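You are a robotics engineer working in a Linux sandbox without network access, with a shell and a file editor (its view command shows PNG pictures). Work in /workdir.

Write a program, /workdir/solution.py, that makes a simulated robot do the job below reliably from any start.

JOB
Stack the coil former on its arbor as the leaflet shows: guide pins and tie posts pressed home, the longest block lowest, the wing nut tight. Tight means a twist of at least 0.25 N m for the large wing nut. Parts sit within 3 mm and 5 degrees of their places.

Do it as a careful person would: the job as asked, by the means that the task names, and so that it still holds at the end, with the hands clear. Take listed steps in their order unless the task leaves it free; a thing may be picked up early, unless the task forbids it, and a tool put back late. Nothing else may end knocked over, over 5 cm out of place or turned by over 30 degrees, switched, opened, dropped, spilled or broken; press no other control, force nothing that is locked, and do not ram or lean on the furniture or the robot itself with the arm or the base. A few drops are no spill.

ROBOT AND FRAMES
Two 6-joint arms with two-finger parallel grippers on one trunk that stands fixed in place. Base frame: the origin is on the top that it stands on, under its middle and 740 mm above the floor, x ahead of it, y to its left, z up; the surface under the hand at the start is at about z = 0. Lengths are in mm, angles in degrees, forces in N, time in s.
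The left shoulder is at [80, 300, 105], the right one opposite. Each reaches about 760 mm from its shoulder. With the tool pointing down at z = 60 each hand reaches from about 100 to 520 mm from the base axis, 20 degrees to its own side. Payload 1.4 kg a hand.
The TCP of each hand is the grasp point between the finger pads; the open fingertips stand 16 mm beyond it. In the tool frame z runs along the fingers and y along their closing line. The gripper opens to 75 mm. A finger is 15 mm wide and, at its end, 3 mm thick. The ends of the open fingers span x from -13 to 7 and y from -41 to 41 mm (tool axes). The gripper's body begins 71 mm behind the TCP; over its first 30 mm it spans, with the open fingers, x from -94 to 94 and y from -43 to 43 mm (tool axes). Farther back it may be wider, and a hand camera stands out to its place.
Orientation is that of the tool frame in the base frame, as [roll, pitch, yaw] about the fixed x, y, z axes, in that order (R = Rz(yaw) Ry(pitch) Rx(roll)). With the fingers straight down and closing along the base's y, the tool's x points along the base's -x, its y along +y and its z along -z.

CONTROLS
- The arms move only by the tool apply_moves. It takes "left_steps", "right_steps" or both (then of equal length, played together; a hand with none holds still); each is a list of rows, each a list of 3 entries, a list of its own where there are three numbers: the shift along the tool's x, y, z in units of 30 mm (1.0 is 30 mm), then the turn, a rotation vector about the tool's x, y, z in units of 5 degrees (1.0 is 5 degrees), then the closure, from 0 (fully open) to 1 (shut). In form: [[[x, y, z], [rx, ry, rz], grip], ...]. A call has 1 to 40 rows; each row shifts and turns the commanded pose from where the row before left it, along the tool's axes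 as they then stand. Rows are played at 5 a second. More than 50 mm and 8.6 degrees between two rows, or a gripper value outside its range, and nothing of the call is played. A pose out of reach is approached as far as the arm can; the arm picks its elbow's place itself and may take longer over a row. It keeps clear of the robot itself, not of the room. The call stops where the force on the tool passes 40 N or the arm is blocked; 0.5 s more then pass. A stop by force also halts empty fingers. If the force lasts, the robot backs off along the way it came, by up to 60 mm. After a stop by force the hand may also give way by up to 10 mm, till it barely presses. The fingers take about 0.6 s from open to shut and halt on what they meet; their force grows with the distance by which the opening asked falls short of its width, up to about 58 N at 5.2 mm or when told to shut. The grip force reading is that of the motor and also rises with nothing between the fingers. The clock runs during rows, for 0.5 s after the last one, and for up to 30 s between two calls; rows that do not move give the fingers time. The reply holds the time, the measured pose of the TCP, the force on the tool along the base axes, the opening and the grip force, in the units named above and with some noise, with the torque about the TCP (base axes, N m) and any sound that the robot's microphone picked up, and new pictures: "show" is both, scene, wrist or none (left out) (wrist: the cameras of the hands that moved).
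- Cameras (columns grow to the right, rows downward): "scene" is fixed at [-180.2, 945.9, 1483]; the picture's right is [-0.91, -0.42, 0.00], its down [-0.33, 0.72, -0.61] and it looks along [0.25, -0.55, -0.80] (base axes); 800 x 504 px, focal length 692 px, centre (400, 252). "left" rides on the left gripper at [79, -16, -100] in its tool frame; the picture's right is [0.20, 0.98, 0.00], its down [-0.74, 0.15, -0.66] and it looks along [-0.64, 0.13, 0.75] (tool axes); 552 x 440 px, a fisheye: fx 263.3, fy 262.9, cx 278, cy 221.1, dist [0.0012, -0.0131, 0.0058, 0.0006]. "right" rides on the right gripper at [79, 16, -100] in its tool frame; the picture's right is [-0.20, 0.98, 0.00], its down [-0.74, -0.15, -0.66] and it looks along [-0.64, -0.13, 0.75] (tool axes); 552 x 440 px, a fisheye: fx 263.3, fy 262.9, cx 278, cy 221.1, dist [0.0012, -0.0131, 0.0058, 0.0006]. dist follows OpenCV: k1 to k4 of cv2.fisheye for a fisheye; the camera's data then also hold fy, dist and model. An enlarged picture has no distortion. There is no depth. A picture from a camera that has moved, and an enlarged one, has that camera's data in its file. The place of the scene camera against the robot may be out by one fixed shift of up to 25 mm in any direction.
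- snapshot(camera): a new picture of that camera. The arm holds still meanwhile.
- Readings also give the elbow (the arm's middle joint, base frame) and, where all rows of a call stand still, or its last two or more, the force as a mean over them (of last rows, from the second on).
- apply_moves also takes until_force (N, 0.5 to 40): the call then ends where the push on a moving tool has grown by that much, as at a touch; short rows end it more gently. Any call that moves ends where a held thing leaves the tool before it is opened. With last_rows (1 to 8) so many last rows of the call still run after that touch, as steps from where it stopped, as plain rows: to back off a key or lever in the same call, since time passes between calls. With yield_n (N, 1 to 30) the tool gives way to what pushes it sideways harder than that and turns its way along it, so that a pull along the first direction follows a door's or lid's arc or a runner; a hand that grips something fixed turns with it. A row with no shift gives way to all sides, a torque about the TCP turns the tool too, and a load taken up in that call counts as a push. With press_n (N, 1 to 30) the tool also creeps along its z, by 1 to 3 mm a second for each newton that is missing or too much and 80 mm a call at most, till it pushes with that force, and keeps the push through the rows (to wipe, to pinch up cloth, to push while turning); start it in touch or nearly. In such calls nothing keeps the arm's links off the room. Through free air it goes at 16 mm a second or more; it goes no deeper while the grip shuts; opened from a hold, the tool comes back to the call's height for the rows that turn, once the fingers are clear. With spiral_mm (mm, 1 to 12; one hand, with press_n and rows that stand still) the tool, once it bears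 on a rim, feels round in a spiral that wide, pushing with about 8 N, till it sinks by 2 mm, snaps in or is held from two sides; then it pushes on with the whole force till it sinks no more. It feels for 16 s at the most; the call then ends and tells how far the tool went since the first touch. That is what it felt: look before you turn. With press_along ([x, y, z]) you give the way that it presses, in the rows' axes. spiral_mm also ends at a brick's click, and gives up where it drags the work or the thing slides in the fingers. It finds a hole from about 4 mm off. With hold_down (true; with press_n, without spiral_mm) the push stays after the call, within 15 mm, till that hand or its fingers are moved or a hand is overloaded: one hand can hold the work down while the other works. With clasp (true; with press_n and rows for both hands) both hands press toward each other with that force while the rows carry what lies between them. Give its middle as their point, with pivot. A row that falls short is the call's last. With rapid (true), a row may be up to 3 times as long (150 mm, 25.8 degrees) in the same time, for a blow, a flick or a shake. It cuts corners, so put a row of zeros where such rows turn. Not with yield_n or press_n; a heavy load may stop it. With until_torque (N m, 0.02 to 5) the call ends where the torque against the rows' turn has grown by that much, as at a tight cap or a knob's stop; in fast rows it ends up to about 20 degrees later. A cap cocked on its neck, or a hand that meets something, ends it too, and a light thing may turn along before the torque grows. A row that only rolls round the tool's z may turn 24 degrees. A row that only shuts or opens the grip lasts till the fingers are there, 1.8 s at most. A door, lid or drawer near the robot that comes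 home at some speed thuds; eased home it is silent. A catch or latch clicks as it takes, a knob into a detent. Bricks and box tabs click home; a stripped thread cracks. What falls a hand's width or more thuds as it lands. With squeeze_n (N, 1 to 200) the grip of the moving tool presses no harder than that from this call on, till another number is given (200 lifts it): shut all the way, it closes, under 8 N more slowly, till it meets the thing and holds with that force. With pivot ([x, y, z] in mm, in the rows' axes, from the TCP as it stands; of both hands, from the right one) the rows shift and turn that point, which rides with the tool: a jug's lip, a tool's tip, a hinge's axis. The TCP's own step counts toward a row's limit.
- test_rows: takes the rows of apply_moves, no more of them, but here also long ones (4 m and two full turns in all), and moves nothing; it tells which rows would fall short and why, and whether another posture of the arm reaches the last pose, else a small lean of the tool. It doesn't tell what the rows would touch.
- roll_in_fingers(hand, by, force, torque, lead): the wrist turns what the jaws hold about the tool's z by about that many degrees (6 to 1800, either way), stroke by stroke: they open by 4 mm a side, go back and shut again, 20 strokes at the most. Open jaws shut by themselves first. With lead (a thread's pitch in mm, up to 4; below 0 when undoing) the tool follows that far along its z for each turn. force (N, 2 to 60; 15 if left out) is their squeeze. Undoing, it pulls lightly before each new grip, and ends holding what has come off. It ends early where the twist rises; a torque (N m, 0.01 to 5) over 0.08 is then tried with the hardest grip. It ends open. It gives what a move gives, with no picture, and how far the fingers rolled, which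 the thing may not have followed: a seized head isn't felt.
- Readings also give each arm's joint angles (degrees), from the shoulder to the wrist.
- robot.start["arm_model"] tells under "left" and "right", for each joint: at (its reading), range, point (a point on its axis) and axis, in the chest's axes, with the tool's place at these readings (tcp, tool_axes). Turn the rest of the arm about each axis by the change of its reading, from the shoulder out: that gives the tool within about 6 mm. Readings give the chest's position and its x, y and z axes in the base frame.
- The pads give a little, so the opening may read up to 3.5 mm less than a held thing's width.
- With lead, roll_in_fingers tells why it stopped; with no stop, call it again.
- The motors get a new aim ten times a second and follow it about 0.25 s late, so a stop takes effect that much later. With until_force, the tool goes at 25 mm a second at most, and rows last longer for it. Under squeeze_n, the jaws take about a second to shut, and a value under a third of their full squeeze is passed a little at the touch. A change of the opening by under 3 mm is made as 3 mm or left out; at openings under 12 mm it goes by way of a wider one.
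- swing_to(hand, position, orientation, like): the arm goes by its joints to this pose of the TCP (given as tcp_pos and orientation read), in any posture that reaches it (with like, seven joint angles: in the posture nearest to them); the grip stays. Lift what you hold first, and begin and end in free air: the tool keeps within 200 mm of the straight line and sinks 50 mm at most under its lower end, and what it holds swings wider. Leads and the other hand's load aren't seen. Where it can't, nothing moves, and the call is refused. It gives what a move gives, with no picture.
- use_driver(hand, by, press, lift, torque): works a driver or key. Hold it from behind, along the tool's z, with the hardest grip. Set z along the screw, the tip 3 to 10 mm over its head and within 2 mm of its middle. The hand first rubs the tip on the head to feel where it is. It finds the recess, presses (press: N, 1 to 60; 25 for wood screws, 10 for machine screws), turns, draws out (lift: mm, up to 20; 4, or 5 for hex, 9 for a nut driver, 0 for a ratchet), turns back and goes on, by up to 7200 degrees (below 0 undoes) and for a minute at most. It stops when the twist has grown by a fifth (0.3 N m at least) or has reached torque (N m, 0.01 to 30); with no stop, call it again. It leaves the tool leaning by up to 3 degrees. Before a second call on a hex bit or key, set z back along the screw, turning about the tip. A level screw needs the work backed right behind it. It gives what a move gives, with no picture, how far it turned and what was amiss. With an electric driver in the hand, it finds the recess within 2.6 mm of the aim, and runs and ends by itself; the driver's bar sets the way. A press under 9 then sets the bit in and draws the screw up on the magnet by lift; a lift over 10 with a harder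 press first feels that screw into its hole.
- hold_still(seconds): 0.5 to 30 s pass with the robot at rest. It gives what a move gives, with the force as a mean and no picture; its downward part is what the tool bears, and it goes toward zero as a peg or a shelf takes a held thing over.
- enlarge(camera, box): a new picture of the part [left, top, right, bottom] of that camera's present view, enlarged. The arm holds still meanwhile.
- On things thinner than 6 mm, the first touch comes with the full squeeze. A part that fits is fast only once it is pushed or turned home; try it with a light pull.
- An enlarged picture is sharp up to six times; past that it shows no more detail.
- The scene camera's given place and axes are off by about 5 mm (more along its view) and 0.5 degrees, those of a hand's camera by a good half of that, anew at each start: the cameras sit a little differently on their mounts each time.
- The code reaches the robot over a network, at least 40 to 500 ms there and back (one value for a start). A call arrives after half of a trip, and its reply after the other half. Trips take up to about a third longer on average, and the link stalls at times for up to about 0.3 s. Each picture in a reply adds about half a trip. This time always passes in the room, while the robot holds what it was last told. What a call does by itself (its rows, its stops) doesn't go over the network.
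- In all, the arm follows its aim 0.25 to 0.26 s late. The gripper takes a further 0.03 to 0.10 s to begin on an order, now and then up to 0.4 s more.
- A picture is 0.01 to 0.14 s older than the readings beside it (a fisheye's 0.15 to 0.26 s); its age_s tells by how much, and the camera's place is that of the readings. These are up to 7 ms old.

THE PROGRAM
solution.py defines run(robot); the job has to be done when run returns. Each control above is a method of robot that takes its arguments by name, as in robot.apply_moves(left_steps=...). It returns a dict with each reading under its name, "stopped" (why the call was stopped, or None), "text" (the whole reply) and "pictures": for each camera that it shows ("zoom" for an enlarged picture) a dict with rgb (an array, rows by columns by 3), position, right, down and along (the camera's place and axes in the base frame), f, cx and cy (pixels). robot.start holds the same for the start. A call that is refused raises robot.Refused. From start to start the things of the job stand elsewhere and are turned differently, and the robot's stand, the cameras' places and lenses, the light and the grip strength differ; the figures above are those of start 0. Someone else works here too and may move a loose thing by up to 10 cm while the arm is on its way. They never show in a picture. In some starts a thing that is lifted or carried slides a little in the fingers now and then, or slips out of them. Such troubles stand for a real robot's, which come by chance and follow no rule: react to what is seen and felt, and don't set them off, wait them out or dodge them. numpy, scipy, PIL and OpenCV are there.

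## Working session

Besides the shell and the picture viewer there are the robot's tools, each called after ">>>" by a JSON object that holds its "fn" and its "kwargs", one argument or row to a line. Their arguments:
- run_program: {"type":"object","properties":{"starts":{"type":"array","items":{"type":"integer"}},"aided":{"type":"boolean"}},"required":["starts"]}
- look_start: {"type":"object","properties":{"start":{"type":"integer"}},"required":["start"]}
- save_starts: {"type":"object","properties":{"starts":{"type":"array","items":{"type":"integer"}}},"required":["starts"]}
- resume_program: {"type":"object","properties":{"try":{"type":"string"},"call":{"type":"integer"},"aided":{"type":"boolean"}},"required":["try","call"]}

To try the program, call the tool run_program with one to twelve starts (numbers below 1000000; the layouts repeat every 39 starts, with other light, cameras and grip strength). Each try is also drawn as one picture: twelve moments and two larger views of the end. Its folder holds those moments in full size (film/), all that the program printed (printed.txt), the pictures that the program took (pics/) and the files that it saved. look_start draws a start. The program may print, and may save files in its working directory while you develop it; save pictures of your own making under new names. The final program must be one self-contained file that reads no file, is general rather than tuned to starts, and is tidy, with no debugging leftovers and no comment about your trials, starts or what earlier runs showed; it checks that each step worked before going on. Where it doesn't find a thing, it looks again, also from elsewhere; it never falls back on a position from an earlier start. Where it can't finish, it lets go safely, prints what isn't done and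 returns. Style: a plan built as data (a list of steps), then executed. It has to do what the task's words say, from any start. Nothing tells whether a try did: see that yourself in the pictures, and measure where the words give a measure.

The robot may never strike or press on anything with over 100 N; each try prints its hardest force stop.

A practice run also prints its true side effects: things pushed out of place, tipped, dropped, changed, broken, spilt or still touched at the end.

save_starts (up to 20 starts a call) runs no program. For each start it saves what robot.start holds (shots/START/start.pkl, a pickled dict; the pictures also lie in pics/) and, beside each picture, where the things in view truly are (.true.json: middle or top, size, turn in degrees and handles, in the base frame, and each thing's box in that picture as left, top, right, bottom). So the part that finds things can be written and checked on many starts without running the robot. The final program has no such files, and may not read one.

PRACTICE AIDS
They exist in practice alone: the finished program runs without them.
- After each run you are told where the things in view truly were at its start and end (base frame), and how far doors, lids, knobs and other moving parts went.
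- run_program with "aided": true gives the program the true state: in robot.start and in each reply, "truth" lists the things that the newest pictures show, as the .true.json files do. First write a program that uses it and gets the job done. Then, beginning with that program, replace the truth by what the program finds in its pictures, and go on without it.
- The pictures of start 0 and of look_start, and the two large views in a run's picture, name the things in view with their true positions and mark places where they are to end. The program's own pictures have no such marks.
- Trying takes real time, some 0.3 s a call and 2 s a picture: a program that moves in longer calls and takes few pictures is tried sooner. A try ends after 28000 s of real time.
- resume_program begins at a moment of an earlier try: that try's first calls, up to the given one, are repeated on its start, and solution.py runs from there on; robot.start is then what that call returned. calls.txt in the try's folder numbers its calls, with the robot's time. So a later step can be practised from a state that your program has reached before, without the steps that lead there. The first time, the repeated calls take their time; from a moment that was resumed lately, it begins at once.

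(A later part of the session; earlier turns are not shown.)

>>> {"fn": "run_program", "kwargs": {
  "starts": [585,587,589,591,593,596,604,605,606,619,621,623]
}}

```text
start 585: the program ran to its end; ended at 1243 s after 557 calls; force stops 0; side effects: none; picture: runs/039_start585/film.png
truly, at the start (base frame, mm): cheek plate middle [330.0, 330.0, 17.0], turned 9.0 degrees; red former block middle [500.0, -321.0, 6.0], turned -45.0 degrees; cheek plate middle [344.0, 243.0, 17.0], turned 9.0 degrees; yellow former block middle [350.0, -195.0, 6.0], turned 139.0 degrees; cheek plate middle [358.0, 157.0, 17.0], turned 9.0 degrees; green former block middle [273.0, -390.0, 6.0], turned 107.0 degrees; cheek plate middle [469.0, 352.0, 17.0], turned 9.0 degrees; blue former block middle [503.0, -69.0, 6.0], turned -173.0 degrees; cheek plate middle [482.0, 265.0, 17.0], turned 9.0 degrees; white former block middle [189.0, -198.0, 6.0], turned 64.0 degrees; cheek plate middle [496.0, 179.0, 17.0], turned 9.0 degrees; guide pin middle [469.0, -185.0, 59.0], turned -63.0 degrees; guide pin middle [514.0, -162.0, 59.0], turned -63.0 degrees; brass tie post middle [446.0, 25.0, 7.0], turned 109.0 degrees; brass tie post middle [135.0, 141.0, 7.0], turned 133.0 degrees; large wing nut middle [196.0, -28.0, 11.0], turned -147.0 degrees
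truly, at the end (base frame, mm): cheek plate middle [385.0, -35.0, 50.0], turned -93.0 degrees; red former block middle [385.0, -35.0, 59.0], turned 87.0 degrees; cheek plate middle [385.0, -35.0, 67.0], turned -93.0 degrees; yellow former block middle [385.0, -35.0, 76.0], turned 87.0 degrees; cheek plate middle [385.0, -35.0, 84.0], turned -93.0 degrees; green former block middle [385.0, -35.0, 93.0], turned -93.0 degrees; cheek plate middle [385.0, -35.0, 101.0], turned -93.0 degrees; blue former block middle [385.0, -35.0, 110.0], turned 87.0 degrees; cheek plate middle [385.0, -35.0, 118.0], turned -93.0 degrees; cheek plate middle [385.0, -35.0, 135.0], turned -94.0 degrees; guide pin middle [384.0, -55.0, 92.0], turned -78.0 degrees; guide pin middle [386.0, -15.0, 93.0], turned -123.0 degrees; brass tie post middle [389.0, 35.0, 58.0], turned 116.0 degrees; brass tie post middle [381.0, -105.0, 58.0], turned -104.0 degrees; large wing nut middle [385.0, -35.0, 156.0], turned 114.0 degrees; ribbed plate rest middle [413.0, 254.0, 7.0], turned -81.0 degrees
Setback: the guide pin lies otherwise than it did.
Setback: the blue block is no longer where it was.
The coil former is stacked and its nut is tight.

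start 587: the program ran to its end; ended at 865 s after 388 calls; force stops 0; side effects: none; picture: runs/039_start587/film.png
truly, at the start (base frame, mm): cheek plate middle [288.0, 420.0, 17.0], turned 21.0 degrees; red former block middle [128.0, -102.0, 6.0], turned -137.0 degrees; cheek plate middle [319.0, 338.0, 17.0], turned 21.0 degrees; yellow former block middle [464.0, 103.0, 6.0], turned -104.0 degrees; cheek plate middle [351.0, 256.0, 17.0], turned 21.0 degrees; green former block middle [274.0, -394.0, 6.0], turned 49.0 degrees; cheek plate middle [418.0, 471.0, 17.0], turned 21.0 degrees; blue former block middle [440.0, -247.0, 6.0], turned -152.0 degrees; cheek plate middle [450.0, 389.0, 17.0], turned 21.0 degrees; white former block middle [164.0, 56.0, 6.0], turned -13.0 degrees; cheek plate middle [482.0, 307.0, 17.0], turned 21.0 degrees; guide pin middle [476.0, -67.0, 59.0], turned -122.0 degrees; guide pin middle [518.0, -93.0, 59.0], turned -122.0 degrees; brass tie post middle [269.0, -119.0, 7.0], turned 27.0 degrees; brass tie post middle [154.0, -194.0, 7.0], turned -98.0 degrees; large wing nut middle [463.0, 4.0, 11.0], turned 13.0 degrees
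truly, at the end (base frame, mm): cheek plate middle [385.0, 65.0, 51.0], turned -90.0 degrees; red former block middle [385.0, 65.0, 59.0], turned -90.0 degrees; cheek plate middle [385.0, 65.0, 67.0], turned -90.0 degrees; yellow former block middle [385.0, 65.0, 76.0], turned -90.0 degrees; cheek plate middle [385.0, 65.0, 84.0], turned -90.0 degrees; green former block middle [385.0, 65.0, 93.0], turned 90.0 degrees; cheek plate middle [385.0, 65.0, 101.0], turned -90.0 degrees; blue former block middle [385.0, 65.0, 110.0], turned -91.0 degrees; cheek plate middle [385.0, 65.0, 118.0], turned -90.0 degrees; white former block middle [164.0, 56.0, 6.0], turned -13.0 degrees; cheek plate middle [482.0, 307.0, 17.0], turned 21.0 degrees; guide pin middle [385.0, 45.0, 92.0], turned -59.0 degrees; guide pin middle [385.0, 85.0, 92.0], turned -166.0 degrees; brass tie post middle [269.0, -119.0, 7.0], turned 27.0 degrees; brass tie post middle [154.0, -194.0, 7.0], turned -98.0 degrees; large wing nut middle [275.0, 113.0, 11.0], turned -61.0 degrees
Setback: the left arm was stopped: out of reach.
Setback: the left arm was stopped: out of reach.
Setback: the left arm was stopped: out of reach.
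Setback: the left arm was stopped: out of reach.
Setback: the left arm was stopped: out of reach.
Setback: the left arm was stopped: out of reach.
Setback: the left arm was stopped: out of reach.
Setback: the left arm was stopped: out of reach.
Setback: the left arm was stopped: out of reach.
Setback: the left arm was stopped: out of reach.
Setback: the left arm was stopped: out of reach.
Setback: the left arm was stopped: out of reach.
Stopped: the white block was given up. Not done: stack white block, stack plate, press_in tie post, press_in tie post, stack wing nut, screw_down wing nut.

start 589: the program ran to its end; ended at 1248 s after 548 calls; force stops 0; side effects: none; picture: runs/039_start589/film.png
truly, at the start (base frame, mm): cheek plate middle [305.0, 269.0, 17.0], turned -3.0 degrees; red former block middle [500.0, -518.0, 6.0], turned -169.0 degrees; cheek plate middle [300.0, 182.0, 17.0], turned -3.0 degrees; yellow former block middle [162.0, -1.0, 6.0], turned -19.0 degrees; cheek plate middle [295.0, 94.0, 17.0], turned -3.0 degrees; green former block middle [259.0, -324.0, 6.0], turned -107.0 degrees; cheek plate middle [445.0, 261.0, 17.0], turned -3.0 degrees; cheek plate middle [440.0, 174.0, 17.0], turned -3.0 degrees; white former block middle [331.0, -209.0, 6.0], turned -14.0 degrees; cheek plate middle [434.0, 86.0, 17.0], turned -3.0 degrees; guide pin middle [399.0, -295.0, 59.0], turned -76.0 degrees; guide pin middle [446.0, -286.0, 59.0], turned -81.0 degrees; brass tie post middle [136.0, 113.0, 7.0], turned 93.0 degrees; brass tie post middle [152.0, -94.0, 7.0], turned -76.0 degrees; large wing nut middle [419.0, -3.0, 11.0], turned -154.0 degrees; pin block middle [423.0, -292.0, 15.0], turned -81.0 degrees
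truly, at the end (base frame, mm): cheek plate middle [335.0, -85.0, 84.0], turned -94.0 degrees; red former block middle [335.0, -85.0, 59.0], turned -93.0 degrees; cheek plate middle [335.0, -85.0, 50.0], turned -93.0 degrees; yellow former block middle [335.0, -85.0, 76.0], turned -93.0 degrees; cheek plate middle [335.0, -85.0, 67.0], turned -93.0 degrees; green former block middle [335.0, -85.0, 93.0], turned -93.0 degrees; cheek plate middle [335.0, -85.0, 101.0], turned -93.0 degrees; blue former block middle [335.0, -85.0, 110.0], turned 87.0 degrees; cheek plate middle [335.0, -85.0, 118.0], turned -93.0 degrees; white former block middle [335.0, -85.0, 127.0], turned 87.0 degrees; cheek plate middle [335.0, -85.0, 135.0], turned -93.0 degrees; guide pin middle [334.0, -105.0, 92.0], turned -58.0 degrees; brass tie post middle [331.0, -155.0, 58.0], turned -94.0 degrees; brass tie post middle [339.0, -15.0, 58.0], turned 82.0 degrees; large wing nut middle [335.0, -85.0, 156.0], turned 72.0 degrees; ribbed plate rest middle [370.0, 178.0, 7.0], turned -93.0 degrees
Setback: the guide pin is no longer where it was.
Setback: the guide pin is no longer where it was.
Setback: the fingers did not close well on the guide pin.
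The coil former is stacked and its nut is tight.

start 591: the program ran to its end; ended at 1625 s after 714 calls; force stops 0; side effects: none; picture: runs/039_start591/film.png
truly, at the start (base frame, mm): cheek plate middle [300.0, 331.0, 17.0], turned -26.0 degrees; red former block middle [347.0, -501.0, 6.0], turned -126.0 degrees; cheek plate middle [261.0, 252.0, 17.0], turned -26.0 degrees; yellow former block middle [241.0, -273.0, 6.0], turned 19.0 degrees; cheek plate middle [222.0, 173.0, 17.0], turned -26.0 degrees; green former block middle [194.0, -545.0, 6.0], turned 76.0 degrees; cheek plate middle [425.0, 269.0, 17.0], turned -26.0 degrees; blue former block middle [219.0, -428.0, 6.0], turned -35.0 degrees; cheek plate middle [386.0, 190.0, 17.0], turned -26.0 degrees; white former block middle [492.0, -381.0, 6.0], turned -173.0 degrees; cheek plate middle [347.0, 111.0, 17.0], turned -26.0 degrees; guide pin middle [415.0, -305.0, 59.0], turned -80.0 degrees; guide pin middle [464.0, -296.0, 59.0], turned -80.0 degrees; brass tie post middle [410.0, -66.0, 7.0], turned 178.0 degrees; brass tie post middle [226.0, -12.0, 7.0], turned -133.0 degrees; large wing nut middle [458.0, 0.0, 11.0], turned -173.0 degrees
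truly, at the end (base frame, mm): cheek plate middle [335.0, -85.0, 50.0], turned -93.0 degrees; red former block middle [335.0, -85.0, 59.0], turned 87.0 degrees; cheek plate middle [335.0, -85.0, 118.0], turned 87.0 degrees; cheek plate middle [335.0, -85.0, 135.0], turned 87.0 degrees; cheek plate middle [335.0, -85.0, 67.0], turned -93.0 degrees; cheek plate middle [335.0, -85.0, 84.0], turned -93.0 degrees; white former block middle [335.0, -85.0, 127.0], turned -93.0 degrees; cheek plate middle [335.0, -85.0, 101.0], turned -92.0 degrees; guide pin middle [334.0, -105.0, 92.0], turned -62.0 degrees; guide pin middle [336.0, -65.0, 92.0], turned -138.0 degrees; brass tie post middle [331.0, -155.0, 58.0], turned -96.0 degrees; brass tie post middle [339.0, -15.0, 58.0], turned 90.0 degrees; large wing nut middle [335.0, -85.0, 156.0], turned 66.0 degrees; ribbed plate rest middle [324.0, 221.0, 7.0], turned -116.0 degrees; pin block middle [442.0, -301.0, 15.0], turned -80.0 degrees; post block middle [230.0, -140.0, 8.0], turned -90.0 degrees
Setback: the red block lies otherwise than it did.
Setback: the right arm did not get where it was sent.
Setback: the wing nut lies otherwise than it did.
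The coil former is stacked and its nut is tight.

start 593: the program ran to its end; ended at 1343 s after 584 calls; force stops 0; side effects: none; picture: runs/039_start593/film.png
truly, at the start (base frame, mm): cheek plate middle [338.0, 223.0, 17.0], turned 2.0 degrees; red former block middle [276.0, -422.0, 6.0], turned 145.0 degrees; cheek plate middle [341.0, 135.0, 17.0], turned 2.0 degrees; yellow former block middle [262.0, -305.0, 6.0], turned 163.0 degrees; cheek plate middle [343.0, 47.0, 17.0], turned 2.0 degrees; green former block middle [517.0, -368.0, 6.0], turned 159.0 degrees; cheek plate middle [478.0, 227.0, 17.0], turned 2.0 degrees; blue former block middle [318.0, -530.0, 6.0], turned -33.0 degrees; cheek plate middle [481.0, 139.0, 17.0], turned 2.0 degrees; white former block middle [434.0, -460.0, 6.0], turned 22.0 degrees; cheek plate middle [483.0, 52.0, 17.0], turned 2.0 degrees; guide pin middle [468.0, -270.0, 59.0], turned -89.0 degrees; guide pin middle [518.0, -269.0, 59.0], turned -89.0 degrees; brass tie post middle [477.0, -40.0, 7.0], turned 27.0 degrees; brass tie post middle [261.0, -53.0, 7.0], turned 29.0 degrees; large wing nut middle [193.0, -80.0, 11.0], turned -24.0 degrees
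truly, at the end (base frame, mm): cheek plate middle [385.0, -135.0, 101.0], turned 87.0 degrees; cheek plate middle [385.0, -135.0, 67.0], turned 86.0 degrees; cheek plate middle [385.0, -135.0, 50.0], turned 86.0 degrees; green former block middle [385.0, -135.0, 93.0], turned -93.0 degrees; cheek plate middle [385.0, -135.0, 135.0], turned 86.0 degrees; cheek plate middle [385.0, -135.0, 118.0], turned 86.0 degrees; white former block middle [385.0, -135.0, 127.0], turned 87.0 degrees; cheek plate middle [385.0, -135.0, 84.0], turned 87.0 degrees; guide pin middle [384.0, -155.0, 92.0], turned -63.0 degrees; guide pin middle [386.0, -115.0, 92.0], turned -123.0 degrees; brass tie post middle [389.0, -65.0, 58.0], turned 72.0 degrees; brass tie post middle [381.0, -205.0, 58.0], turned -91.0 degrees; large wing nut middle [385.0, -135.0, 156.0], turned -11.0 degrees; post block middle [280.0, -190.0, 8.0], turned -90.0 degrees; ribbed plate rest middle [411.0, 130.0, 7.0], turned -87.0 degrees; former arbor middle [385.0, -135.0, 86.0], turned -93.0 degrees
The coil former is stacked and its nut is tight.

start 596: the program ran to its end; ended at 1406 s after 580 calls; force stops 0; side effects: none; picture: runs/039_start596/film.png
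truly, at the start (base frame, mm): cheek plate middle [325.0, 369.0, 17.0], turned -10.0 degrees; red former block middle [429.0, -365.0, 6.0], turned 92.0 degrees; cheek plate middle [309.0, 282.0, 17.0], turned -10.0 degrees; yellow former block middle [475.0, -62.0, 6.0], turned 59.0 degrees; cheek plate middle [294.0, 196.0, 17.0], turned -10.0 degrees; green former block middle [483.0, 60.0, 6.0], turned -77.0 degrees; cheek plate middle [463.0, 343.0, 17.0], turned -10.0 degrees; blue former block middle [443.0, -470.0, 6.0], turned -15.0 degrees; cheek plate middle [447.0, 257.0, 17.0], turned -10.0 degrees; white former block middle [266.0, -295.0, 6.0], turned -81.0 degrees; cheek plate middle [431.0, 171.0, 17.0], turned -10.0 degrees; guide pin middle [364.0, -149.0, 59.0], turned -102.0 degrees; guide pin middle [413.0, -160.0, 59.0], turned -102.0 degrees; brass tie post middle [189.0, 49.0, 7.0], turned -10.0 degrees; brass tie post middle [349.0, -221.0, 7.0], turned 179.0 degrees; large wing nut middle [233.0, -149.0, 11.0], turned 61.0 degrees
truly, at the end (base frame, mm): cheek plate middle [385.0, 15.0, 67.0], turned -93.0 degrees; red former block middle [385.0, 15.0, 59.0], turned -93.0 degrees; cheek plate middle [385.0, 15.0, 84.0], turned -93.0 degrees; yellow former block middle [385.0, 15.0, 76.0], turned 87.0 degrees; cheek plate middle [385.0, 15.0, 50.0], turned -93.0 degrees; green former block middle [385.0, 15.0, 93.0], turned -93.0 degrees; cheek plate middle [385.0, 15.0, 135.0], turned -94.0 degrees; blue former block middle [385.0, 15.0, 110.0], turned 87.0 degrees; cheek plate middle [385.0, 15.0, 118.0], turned -93.0 degrees; white former block middle [385.0, 15.0, 127.0], turned 87.0 degrees; cheek plate middle [385.0, 15.0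, 101.0], turned -93.0 degrees; guide pin middle [384.0, -5.0, 92.0], turned -63.0 degrees; guide pin middle [386.0, 35.0, 92.0], turned -153.0 degrees; brass tie post middle [381.0, -55.0, 58.0], turned -78.0 degrees; brass tie post middle [389.0, 85.0, 58.0], turned 71.0 degrees; large wing nut middle [385.0, 15.0, 156.0], turned 121.0 degrees
Setback: the guide pin lies otherwise than it did.
Setback: the red block is no longer where it was.
The coil former is stacked and its nut is tight.

start 604: the program ran to its end; ended at 1543 s after 725 calls; force stops 0; side effects: none; picture: runs/039_start604/film.png
truly, at the start (base frame, mm): cheek plate middle [230.0, 381.0, 17.0], turned 0.0 degrees; red former block middle [385.0, -399.0, 6.0], turned 141.0 degrees; cheek plate middle [230.0, 293.0, 17.0], turned 0.0 degrees; yellow former block middle [279.0, -171.0, 6.0], turned -14.0 degrees; cheek plate middle [230.0, 206.0, 17.0], turned 0.0 degrees; green former block middle [473.0, -260.0, 6.0], turned 167.0 degrees; cheek plate middle [370.0, 382.0, 17.0], turned 0.0 degrees; blue former block middle [270.0, -334.0, 6.0], turned 86.0 degrees; cheek plate middle [370.0, 294.0, 17.0], turned 0.0 degrees; white former block middle [55.0, -82.0, 6.0], turned -172.0 degrees; cheek plate middle [370.0, 206.0, 17.0], turned 0.0 degrees; guide pin middle [376.0, -172.0, 59.0], turned -108.0 degrees; guide pin middle [423.0, -188.0, 59.0], turned -108.0 degrees; brass tie post middle [375.0, -16.0, 7.0], turned -125.0 degrees; brass tie post middle [435.0, -44.0, 7.0], turned 39.0 degrees; large wing nut middle [95.0, 87.0, 11.0], turned -169.0 degrees
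truly, at the end (base frame, mm): cheek plate middle [285.0, 15.0, 135.0], turned -94.0 degrees; red former block middle [285.0, 15.0, 59.0], turned -93.0 degrees; cheek plate middle [285.0, 15.0, 118.0], turned -94.0 degrees; cheek plate middle [285.0, 15.0, 84.0], turned -93.0 degrees; cheek plate middle [285.0, 15.0, 101.0], turned -93.0 degrees; cheek plate middle [285.0, 15.0, 50.0], turned -93.0 degrees; white former block middle [285.0, 15.0, 127.0], turned 86.0 degrees; cheek plate middle [285.0, 15.0, 67.0], turned -93.0 degrees; guide pin middle [284.0, -5.0, 92.0], turned -48.0 degrees; guide pin middle [286.0, 35.0, 93.0], turned 141.0 degrees; brass tie post middle [289.0, 85.0, 58.0], turned 73.0 degrees; brass tie post middle [281.0, -55.0, 58.0], turned -77.0 degrees; large wing nut middle [285.0, 15.0, 156.0], turned -66.0 degrees; ribbed plate rest middle [300.0, 294.0, 7.0], turned -90.0 degrees; pin block middle [403.0, -181.0, 15.0], turned -115.0 degrees; post block middle [180.0, -40.0, 8.0], turned -90.0 degrees
Setback: the guide pin lies otherwise than it did.
Setback: the right arm was stopped: out of reach.
Setback: the white block is no longer where it was.
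Setback: the white block lies otherwise than it did.
The coil former is stacked and its nut is tight.

start 605: the program ran to its end; ended at 1548 s after 590 calls; force stops 0; side effects: none; picture: runs/039_start605/film.png
truly, at the start (base frame, mm): cheek plate middle [334.0, 351.0, 17.0], turned 6.0 degrees; red former block middle [625.0, -377.0, 6.0], turned 138.0 degrees; cheek plate middle [343.0, 264.0, 17.0], turned 6.0 degrees; yellow former block middle [172.0, -19.0, 6.0], turned 20.0 degrees; cheek plate middle [351.0, 177.0, 17.0], turned 6.0 degrees; green former block middle [321.0, -259.0, 6.0], turned 2.0 degrees; cheek plate middle [473.0, 365.0, 17.0], turned 6.0 degrees; blue former block middle [452.0, -266.0, 6.0], turned -123.0 degrees; cheek plate middle [482.0, 278.0, 17.0], turned 6.0 degrees; white former block middle [187.0, -145.0, 6.0], turned -79.0 degrees; cheek plate middle [491.0, 191.0, 17.0], turned 6.0 degrees; guide pin middle [401.0, -161.0, 59.0], turned -103.0 degrees; guide pin middle [450.0, -172.0, 59.0], turned -103.0 degrees; brass tie post middle [257.0, 40.0, 7.0], turned 161.0 degrees; brass tie post middle [346.0, -176.0, 7.0], turned 129.0 degrees; large wing nut middle [498.0, -1.0, 11.0], turned -114.0 degrees
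truly, at the end (base frame, mm): cheek plate middle [385.0, -35.0, 50.0], turned -93.0 degrees; red former block middle [385.0, -35.0, 59.0], turned -93.0 degrees; cheek plate middle [385.0, -35.0, 67.0], turned -93.0 degrees; yellow former block middle [385.0, -35.0, 76.0], turned 87.0 degrees; cheek plate middle [385.0, -35.0, 84.0], turned -93.0 degrees; green former block middle [385.0, -35.0, 93.0], turned 87.0 degrees; cheek plate middle [385.0, -35.0, 101.0], turned -93.0 degrees; blue former block middle [385.0, -35.0, 110.0], turned -93.0 degrees; cheek plate middle [385.0, -35.0, 118.0], turned -94.0 degrees; white former block middle [385.0, -35.0, 127.0], turned -94.0 degrees; cheek plate middle [385.0, -35.0, 135.0], turned -93.0 degrees; guide pin middle [384.0, -55.0, 93.0], turned -64.0 degrees; brass tie post middle [381.0, -105.0, 58.0], turned -150.0 degrees; large wing nut middle [385.0, -35.0, 156.0], turned -23.0 degrees; ribbed plate rest middle [412.0, 271.0, 7.0], turned -84.0 degrees; pin block middle [430.0, -166.0, 15.0], turned -104.0 degrees
Setback: the left arm was stopped: stopped in row 6 (left hand): the held thing left the tool; the commanded pose is now the measured one.
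Setback: the red block lies otherwise than it did.
Setback: the right arm was stopped: stopped in row 17 (right hand): the held thing left the tool; the commanded pose is now the measured one.
The coil former is stacked and its nut is tight.

start 606: the program ran to its end; ended at 1510 s after 670 calls; force stops 0; side effects: none; picture: runs/039_start606/film.png
truly, at the start (base frame, mm): cheek plate middle [301.0, 345.0, 17.0], turned 2.0 degrees; red former block middle [484.0, -461.0, 6.0], turned 154.0 degrees; cheek plate middle [304.0, 257.0, 17.0], turned 2.0 degrees; yellow former block middle [204.0, -399.0, 6.0], turned 32.0 degrees; cheek plate middle [306.0, 170.0, 17.0], turned 2.0 degrees; green former block middle [170.0, -210.0, 6.0], turned 176.0 degrees; cheek plate middle [441.0, 349.0, 17.0], turned 2.0 degrees; blue former block middle [483.0, -82.0, 6.0], turned -40.0 degrees; cheek plate middle [444.0, 262.0, 17.0], turned 2.0 degrees; white former block middle [305.0, -192.0, 6.0], turned 170.0 degrees; cheek plate middle [446.0, 174.0, 17.0], turned 2.0 degrees; guide pin middle [415.0, -232.0, 59.0], turned -94.0 degrees; guide pin middle [465.0, -236.0, 59.0], turned -94.0 degrees; brass tie post middle [350.0, -307.0, 7.0], turned -140.0 degrees; brass tie post middle [244.0, -12.0, 7.0], turned 167.0 degrees; large wing nut middle [158.0, -99.0, 11.0], turned -128.0 degrees
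truly, at the end (base frame, mm): cheek plate middle [385.0, -35.0, 135.0], turned -94.0 degrees; red former block middle [385.0, -35.0, 59.0], turned -93.0 degrees; cheek plate middle [385.0, -35.0, 84.0], turned -93.0 degrees; yellow former block middle [385.0, -35.0, 76.0], turned 87.0 degrees; cheek plate middle [385.0, -35.0, 50.0], turned -93.0 degrees; green former block middle [385.0, -35.0, 93.0], turned 87.0 degrees; cheek plate middle [385.0, -35.0, 101.0], turned -93.0 degrees; blue former block middle [385.0, -35.0, 110.0], turned 87.0 degrees; cheek plate middle [385.0, -35.0, 118.0], turned -94.0 degrees; white former block middle [385.0, -35.0, 127.0], turned -94.0 degrees; cheek plate middle [385.0, -35.0, 67.0], turned -93.0 degrees; guide pin middle [384.0, -55.0, 92.0], turned -109.0 degrees; brass tie post middle [381.0, -105.0, 58.0], turned -116.0 degrees; large wing nut middle [385.0, -35.0, 156.0], turned 122.0 degrees; ribbed plate rest middle [374.0, 259.0, 7.0], turned -88.0 degrees; pin block middle [444.0, -234.0, 15.0], turned -94.0 degrees
Setback: the guide pin lies otherwise than it did.
Setback: the right arm was stopped: out of reach.
Setback: the plate does not go on.
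Setback: the plate does not go on.
Setback: the left arm did not get where it was sent.
Setback: the tie post is no longer where it was.
The coil former is stacked and its nut is tight.

start 619: the program ran to its end; ended at 1228 s after 566 calls; force stops 0; side effects: none; picture: runs/039_start619/film.png
truly, at the start (base frame, mm): cheek plate middle [340.0, 383.0, 17.0], turned -24.0 degrees; red former block middle [574.0, -348.0, 6.0], turned 178.0 degrees; cheek plate middle [304.0, 303.0, 17.0], turned -24.0 degrees; yellow former block middle [479.0, -79.0, 6.0], turned -63.0 degrees; cheek plate middle [268.0, 223.0, 17.0], turned -24.0 degrees; green former block middle [473.0, -173.0, 6.0], turned -172.0 degrees; cheek plate middle [468.0, 325.0, 17.0], turned -24.0 degrees; blue former block middle [214.0, -262.0, 6.0], turned -20.0 degrees; cheek plate middle [431.0, 245.0, 17.0], turned -24.0 degrees; white former block middle [349.0, -382.0, 6.0], turned 92.0 degrees; cheek plate middle [395.0, 165.0, 17.0], turned -24.0 degrees; guide pin middle [360.0, -267.0, 59.0], turned -69.0 degrees; guide pin middle [408.0, -247.0, 59.0], turned -64.0 degrees; brass tie post middle [311.0, -188.0, 7.0], turned 114.0 degrees; brass tie post middle [511.0, 64.0, 7.0], turned 37.0 degrees; large wing nut middle [273.0, 60.0, 11.0], turned 71.0 degrees
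truly, at the end (base frame, mm): cheek plate middle [385.0, -35.0, 67.0], turned -93.0 degrees; red former block middle [385.0, -35.0, 59.0], turned -93.0 degrees; cheek plate middle [385.0, -35.0, 50.0], turned -93.0 degrees; yellow former block middle [385.0, -35.0, 76.0], turned 87.0 degrees; cheek plate middle [385.0, -35.0, 135.0], turned 86.0 degrees; green former block middle [385.0, -35.0, 93.0], turned -93.0 degrees; cheek plate middle [385.0, -35.0, 118.0], turned -94.0 degrees; blue former block middle [385.0, -35.0, 110.0], turned 86.0 degrees; cheek plate middle [385.0, -35.0, 101.0], turned -93.0 degrees; white former block middle [385.0, -35.0, 127.0], turned -94.0 degrees; cheek plate middle [385.0, -35.0, 84.0], turned -93.0 degrees; guide pin middle [384.0, -55.0, 92.0], turned -18.0 degrees; brass tie post middle [381.0, -105.0, 58.0], turned -96.0 degrees; brass tie post middle [389.0, 35.0, 58.0], turned 88.0 degrees; large wing nut middle [385.0, -35.0, 156.0], turned -36.0 degrees; ribbed plate rest middle [369.0, 276.0, 7.0], turned -115.0 degrees
The coil former is stacked and its nut is tight.

start 621: the program ran to its end; ended at 1268 s after 594 calls; force stops 0; side effects: none; picture: runs/039_start621/film.png
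truly, at the start (base frame, mm): cheek plate middle [225.0, 266.0, 17.0], turned 32.0 degrees; red former block middle [525.0, -311.0, 6.0], turned -149.0 degrees; cheek plate middle [272.0, 192.0, 17.0], turned 32.0 degrees; yellow former block middle [179.0, -144.0, 6.0], turned 4.0 degrees; cheek plate middle [319.0, 118.0, 17.0], turned 32.0 degrees; green former block middle [384.0, -491.0, 6.0], turned 151.0 degrees; cheek plate middle [343.0, 341.0, 17.0], turned 32.0 degrees; blue former block middle [213.0, -247.0, 6.0], turned 94.0 degrees; cheek plate middle [390.0, 267.0, 17.0], turned 32.0 degrees; white former block middle [458.0, -40.0, 6.0], turned 92.0 degrees; cheek plate middle [437.0, 193.0, 17.0], turned 32.0 degrees; guide pin middle [348.0, -240.0, 59.0], turned -63.0 degrees; guide pin middle [393.0, -217.0, 59.0], turned -63.0 degrees; brass tie post middle [471.0, -202.0, 7.0], turned -34.0 degrees; brass tie post middle [421.0, -372.0, 7.0], turned -22.0 degrees; large wing nut middle [246.0, -20.0, 11.0], turned -128.0 degrees
truly, at the end (base frame, mm): cheek plate middle [385.0, -85.0, 135.0], turned -93.0 degrees; red former block middle [385.0, -85.0, 59.0], turned -93.0 degrees; cheek plate middle [385.0, -85.0, 50.0], turned -93.0 degrees; yellow former block middle [385.0, -85.0, 76.0], turned 87.0 degrees; cheek plate middle [385.0, -85.0, 67.0], turned -93.0 degrees; green former block middle [385.0, -85.0, 93.0], turned -92.0 degrees; cheek plate middle [385.0, -85.0, 118.0], turned -93.0 degrees; blue former block middle [385.0, -85.0, 110.0], turned 86.0 degrees; cheek plate middle [385.0, -85.0, 84.0], turned -93.0 degrees; white former block middle [385.0, -85.0, 127.0], turned 87.0 degrees; cheek plate middle [385.0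, -85.0, 101.0], turned -92.0 degrees; guide pin middle [384.0, -105.0, 92.0], turned -63.0 degrees; guide pin middle [386.0, -65.0, 92.0], turned -151.0 degrees; brass tie post middle [389.0, -15.0, 58.0], turned 126.0 degrees; brass tie post middle [381.0, -155.0, 58.0], turned -88.0 degrees; large wing nut middle [385.0, -85.0, 156.0], turned -156.0 degrees
The coil former is stacked and its nut is tight.

start 623: the program ran to its end; ended at 1109 s after 497 calls; force stops 0; side effects: none; picture: runs/039_start623/film.png
truly, at the start (base frame, mm): cheek plate middle [319.0, 545.0, 17.0], turned -5.0 degrees; red former block middle [498.0, -168.0, 6.0], turned -44.0 degrees; cheek plate middle [312.0, 458.0, 17.0], turned -5.0 degrees; yellow former block middle [432.0, -274.0, 6.0], turned -21.0 degrees; cheek plate middle [304.0, 370.0, 17.0], turned -5.0 degrees; green former block middle [356.0, -30.0, 6.0], turned 65.0 degrees; cheek plate middle [459.0, 533.0, 17.0], turned -5.0 degrees; blue former block middle [202.0, -115.0, 6.0], turned 130.0 degrees; cheek plate middle [451.0, 445.0, 17.0], turned -5.0 degrees; white former block middle [266.0, -217.0, 6.0], turned -40.0 degrees; cheek plate middle [443.0, 358.0, 17.0], turned -5.0 degrees; guide pin middle [455.0, 64.0, 59.0], turned -98.0 degrees; guide pin middle [505.0, 56.0, 59.0], turned -98.0 degrees; brass tie post middle [248.0, 268.0, 7.0], turned -39.0 degrees; brass tie post middle [319.0, 138.0, 6.0], turned -48.0 degrees; large wing nut middle [133.0, 10.0, 11.0], turned -175.0 degrees
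truly, at the end (base frame, mm): cheek plate middle [385.0, 165.0, 67.0], turned -90.0 degrees; red former block middle [384.0, 165.0, 59.0], turned -90.0 degrees; cheek plate middle [384.0, 165.0, 51.0], turned -90.0 degrees; yellow former block middle [385.0, 165.0, 76.0], turned -90.0 degrees; cheek plate middle [384.0, 165.0, 84.0], turned -90.0 degrees; green former block middle [384.0, 165.0, 93.0], turned 90.0 degrees; cheek plate middle [459.0, 533.0, 17.0], turned -5.0 degrees; blue former block middle [385.0, 165.0, 110.0], turned 90.0 degrees; cheek plate middle [385.0, 165.0, 118.0], turned -90.0 degrees; white former block middle [264.0, -232.0, 6.0], turned -36.0 degrees; cheek plate middle [385.0, 165.0, 101.0], turned -91.0 degrees; guide pin middle [385.0, 145.0, 92.0], turned -58.0 degrees; guide pin middle [385.0, 185.0, 92.0], turned 176.0 degrees; brass tie post middle [248.0, 268.0, 7.0], turned -39.0 degrees; brass tie post middle [308.0, -150.0, 7.0], turned -162.0 degrees; large wing nut middle [133.0, 10.0, 11.0], turned -175.0 degrees
Setback: the guide pin lies otherwise than it did.
Setback: the yellow block lies otherwise than it did.
Setback: the white block lies otherwise than it did.
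Setback: the white block lies otherwise than it did.
Setback: the white block lies otherwise than it did.
Setback: the left arm was stopped: out of reach.
Setback: the left arm was stopped: out of reach.
Setback: the left arm was stopped: out of reach.
Setback: the left arm was stopped: out of reach.
Setback: the left arm was stopped: out of reach.
Setback: the left arm was stopped: out of reach.
Setback: the left arm finds no free way.
Setback: the left arm finds no free way.
Setback: the left arm finds no free way.
Stopped: the white block was given up. Not done: stack white block, stack plate, press_in tie post, press_in tie post, stack wing nut, screw_down wing nut.
```

```bash
cd /workdir; cat src/40_hand.py; tail -45 runs/039_start587/calls.txt | cut -c1-100 | tr '\n' '|'; echo; ls runs/039_start587 runs/039_start587/pics | tail -12 | tr '\n' ' '
```

```text
# ------------------------------------------------------------------------------------------------------- hands

BRISK, TRAVEL, CARRY, SLOW, GENTLE = 80.0, 36.0, 26.0, 10.0, 6.5        # mm a row
WEIGHT = 0.6                                                            # of a part, roughly


def camera_pose(picture):
    pose = shift(*picture["position"])
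    axes = np.column_stack([picture["right"], picture["down"], picture["along"]])
    pose[:3, :3] = Rotation.from_matrix(axes).as_matrix()
    return pose


def strides(poses):
    """The size of each step between poses, in mm; a degree counts as five."""
    steps = untwist(inverse(poses[:-1]) @ poses[1:])
    return np.maximum(norm(steps[:, :3]), 5 * norm(steps[:, 3:]))


class Hand:
    """One arm, steered joint by joint so that friction and softness can be allowed for."""

    def __init__(self, robot, name):
        self.robot, self.name, self.side = robot, name, 1 if name == "left" else -1
        self.partner = None
        self.aim = None
        self.anchored = False                           # whether the aim is known to be the robot's commanded pose
        self.barred = []                                # postures on the way to which the arm was stopped
        self.snapped = False                            # whether its load has been heard to snap home
        self.take(robot.start)
        self.first_picture = robot.start["pictures"][name]
        self.model = ArmModel(self.side, inverse(self.reading) @ camera_pose(self.first_picture))
        self.extra_trail = np.zeros((2, 6))             # what this arm has been seen to trail by beyond the rule
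        self.closure = 0.0
        self.grip_is_due = False                        # whether the closure has yet to be sent
        grey = self.first_picture["rgb"][350:430, 210:310].mean((0, 1))                 # the gripper's own body
        self.balance = np.float32(grey.mean() / grey)
        self.held = None                                # the thing in the fingers
        self.hold = None                                # its pose in the tool frame

    def take(self, reply):
        self.reading = shift(*reply[self.name + "_tcp_pos"])
        self.reading[:3, :3] = Rotation.from_euler("xyz", reply[self.name + "_orientation"], degrees=True).as_matrix()
        self.opening = reply[self.name + "_grip_width"]
        self.force = np.array(reply.get(self.name + "_mean force", reply[self.name + "_ft_force"]))
        self.torque = np.array(reply[self.name + "_torque"])
        for sound in re.findall("snap|pop", reply.get("heard") or ""):
            self.snapped = sound == "snap"
        joints = backward(self.reading, self.side)
        if np.isnan(joints).any():
            joints = np.delete(reply[self.name + "_joint angles"], 2)
        if self.aim is None:
            self.aim = joints
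        self.joints = joints - BACKLASH * np.clip((self.aim - joints) / (0.5 * FRICTION), -1, 1)

    @property
    def pose(self):
        return self.model.tool(self.joints)

    @property
    def load(self):
        """The pose of the thing in the fingers."""
        return self.pose @ self.hold

    @property
    def has_dropped(self):
        return self.held is not None and self.opening < self.held.kind.width - 4.5

    @property
    def shape(self):
        return gripper(round(self.opening), self.side)

    def anchor(self):
        """Tell the arm to stay where it is; rows count from the commanded pose, and after this that is known."""
        pose = self.reading
        self.aim = backward(pose, self.side)
        angles = Rotation.from_matrix(pose[:3, :3]).as_euler("xyz", degrees=True)
        self.anchored = False
        with contextlib.suppress(self.robot.Refused):
            self.take(self.robot.swing_to(hand=self.name, position=where(pose).tolist(), orientation=angles.tolist()))
            self.anchored = True

    def call(self, control, **arguments):
        try:
            return getattr(self.robot, control)(**arguments)
        except self.robot.Refused as refusal:
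            raise Setback(f"{control} was refused: {refusal}") from refusal

    def play(self, aims, rest=2, **options):
        """Send these joint aims as rows, after the grip if that is due, and then some rows of rest."""
        aims = np.vstack([self.aim, *aims])
        parts = np.ceil(strides(forward(aims, self.side)) / (123 if options.get("rapid") else 41)).clip(1).astype(int)
        aims = [a + (b - a) * (n + 1) / count for a, b, count in zip(aims, aims[1:], parts) for n in range(count)]
        aims = [self.aim] * self.grip_is_due + aims + aims[-1:] * rest
        for first in range(0, len(aims), 40):
            poses = forward([self.aim] + aims[first:first + 40], self.side)
            steps = untwist(inverse(poses[:-1]) @ poses[1:])
            rows = [[(step[:3] / 30).tolist(), (step[3:] / 5).tolist(), self.closure] for step in steps]
            reply = self.call("apply_moves", **{self.name + "_steps": rows}, show="none", **options)
            self.aim, self.grip_is_due = aims[first + len(rows) - 1], False
            self.take(reply)
            short = re.search(r"out of reach\D*(\d+)", reply["text"])
            if reply["stopped"] or short:
                self.anchor()
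                self.partner.anchor()                   # a stop resets the commanded pose of both arms
            if short:
                self.barred.append(aims[-1])
                if first + int(short[1]) > 2:
                    self.play(aims[first + int(short[1]) - 3::-1][:4], rest=0)          # back the way it came
            if reply["stopped"] or short:
                raise Setback(f"the {self.name} arm was stopped: {reply['stopped'] or 'out of reach'}")

    def follow(self, path, pace=TRAVEL, free=True, strain=0.0, **options):
        """Go through these joint angles, easing in and out.

        Each joint is aimed past its place by what it trails, and by the strain where the tool is to push meanwhile.
        """
        path = np.vstack([self.joints, *path])
        path = np.vstack([np.linspace(a, b, 6)[:-1] for a, b in zip(path, path[1:])] + [path[-1]])
        length = np.concatenate([[0], np.cumsum(strides(forward(path, self.side)))]) + 1e-6 * np.arange(len(path))
        count = math.ceil(length[-1] / pace) + 2
        speed = np.minimum(np.minimum(np.arange(count) + 1, count - np.arange(count)), 3)
        marks = np.cumsum(speed) / speed.sum() * length[-1]
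        places = np.column_stack([np.interp(marks, length, column) for column in path.T])
        aims, aim, reached, way = [], self.aim, self.joints, np.zeros(6)
        for place in places:
            moves = abs(place - reached) > np.where(way * (place - reached) > 0, 0, 0.1)
            way = np.where(moves, np.sign(place - reached), way)
            aim = np.where(moves, place + np.where(way > 0, *self.trail(place)), aim)
            reached = np.where(moves, place, reached)
            aims.append(aim + strain)
        self.play(aims, **options)
        if free:
            self.learn_trail(way * (abs(places[-1] - places[max(-4, -count)]) > 0.5))

    def trail(self, joints):
        lift = (0, 0, WEIGHT if self.held else 0)
        return (trailing(joints, self.side) + self.extra_trail
                + deflection(joints, self.side, lift, where(forward(joints, self.side))))

    def learn_trail(self, way):
        misses = self.aim - self.joints - self.trail(self.joints)
        if abs(misses).min(0).max() > 3:
            self.barred.append(self.aim)
            self.anchor()
            raise Setback(f"the {self.name} arm did not get where it was sent")
        self.extra_trail += 0.15 * (way == [[1], [-1]]) * misses.clip(-0.4, 0.4)

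    def relax(self):
        """Take the aims back toward the joints, till the arm would not spring anywhere if it came free."""
        for _ in range(4):
            upper, lower = self.trail(self.joints)
            strain = self.aim - self.joints
            if np.maximum(strain - upper, lower - strain).max() < 0.7:
                return
            self.ease_to(self.joints + strain.clip(0.6 * lower, 0.6 * upper))

    def ease_to(self, aim):
        self.play(np.linspace(self.aim, aim, 2 + int(abs(aim - self.aim).max() / 2.5))[1:], rest=1)

    def line(self, *poses, pace=SLOW, **options):
        """Go straight from one pose of the tool to the next."""
        poses = np.array([self.pose, *poses])
        path = self.model.joints(np.vstack([between(a, b, np.linspace(0, 1, 2 + int(length / 15))[1:])
                                            for a, b, length in zip(poses, poses[1:], strides(poses))]))
        if leeway(path).min() < -3:
            raise Setback(f"the {self.name} arm cannot reach so far")
        self.follow(path.clip(LOWEST, HIGHEST), pace, **options)

    def push(self, pose, force, point):
        """Aim at a pose of the tool, and so far past it that it pushes there with this force at a point."""
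        if strides(np.array([self.pose, pose]))[0] > 50:
            raise Setback(f"the {self.name} hand is not where it should push")
        aim = self.model.joints(pose) + deflection(self.joints, self.side, force, point)
        self.ease_to(aim.clip(LOWEST + 1, HIGHEST - 1))

    def prepare_grip(self, opening):
        """Have the fingers go to this opening as the next move begins."""
        closure = float(np.clip(1 - opening / OPEN, 0, 1))
        if closure != self.closure:
            if opening:
                self.relax()
            self.closure, self.opening, self.grip_is_due = closure, max(self.opening, opening), True

    def grip(self, opening):
        self.prepare_grip(opening)
        self.play([self.aim], rest=1)

    def picture(self, zoom=None):
        if zoom is None:
            return self.call("snapshot", camera=self.name)["pictures"][self.name]
        return self.call("enlarge", camera=self.name, box=zoom)["pictures"]["zoom"]


329 793.5 s enlarge|330 800.1 s apply_moves|331 804.2 s apply_moves|332 804.5 s enlarge|333 805.2 s enlarge|334 808.8 s apply_moves|335 811.0 s apply_moves|336 812.9 s apply_moves|337 816.1 s apply_moves|338 816.5 s enlarge|339 817.1 s enlarge|340 821.7 s apply_moves|341 826.8 s apply_moves|342 827.1 s enlarge|343 830.1 s apply_moves|344 831.1 s apply_moves|345 832.4 s swing_to|346 833.5 s apply_moves|347 834.7 s swing_to|348 835.8 s apply_moves|349 837.0 s swing_to|350 838.1 s apply_moves|351 839.4 s swing_to|352 840.4 s apply_moves|353 841.7 s swing_to|354 842.8 s apply_moves|355 844.1 s swing_to|356 845.2 s apply_moves|357 846.5 s swing_to|358 847.5 s apply_moves|359 848.8 s swing_to|360 849.9 s apply_moves|361 851.1 s swing_to|362 852.1 s apply_moves|363 853.4 s swing_to|364 854.5 s apply_moves|365 855.8 s swing_to|366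 856.8 s apply_moves|367 858.1 s swing_to|368 859.2 s apply_moves|369 860.5 s swing_to|370 861.6 s apply_moves|371 862.9 s swing_to|372 864.0 s apply_moves|373 865.2 s swing_to|
375_zoom.json 375_zoom.png 378_zoom.json 378_zoom.png 379_zoom.json 379_zoom.png 385_zoom.json 385_zoom.png 386_zoom.json 386_zoom.png 389_zoom.json 389_zoom.png 
```

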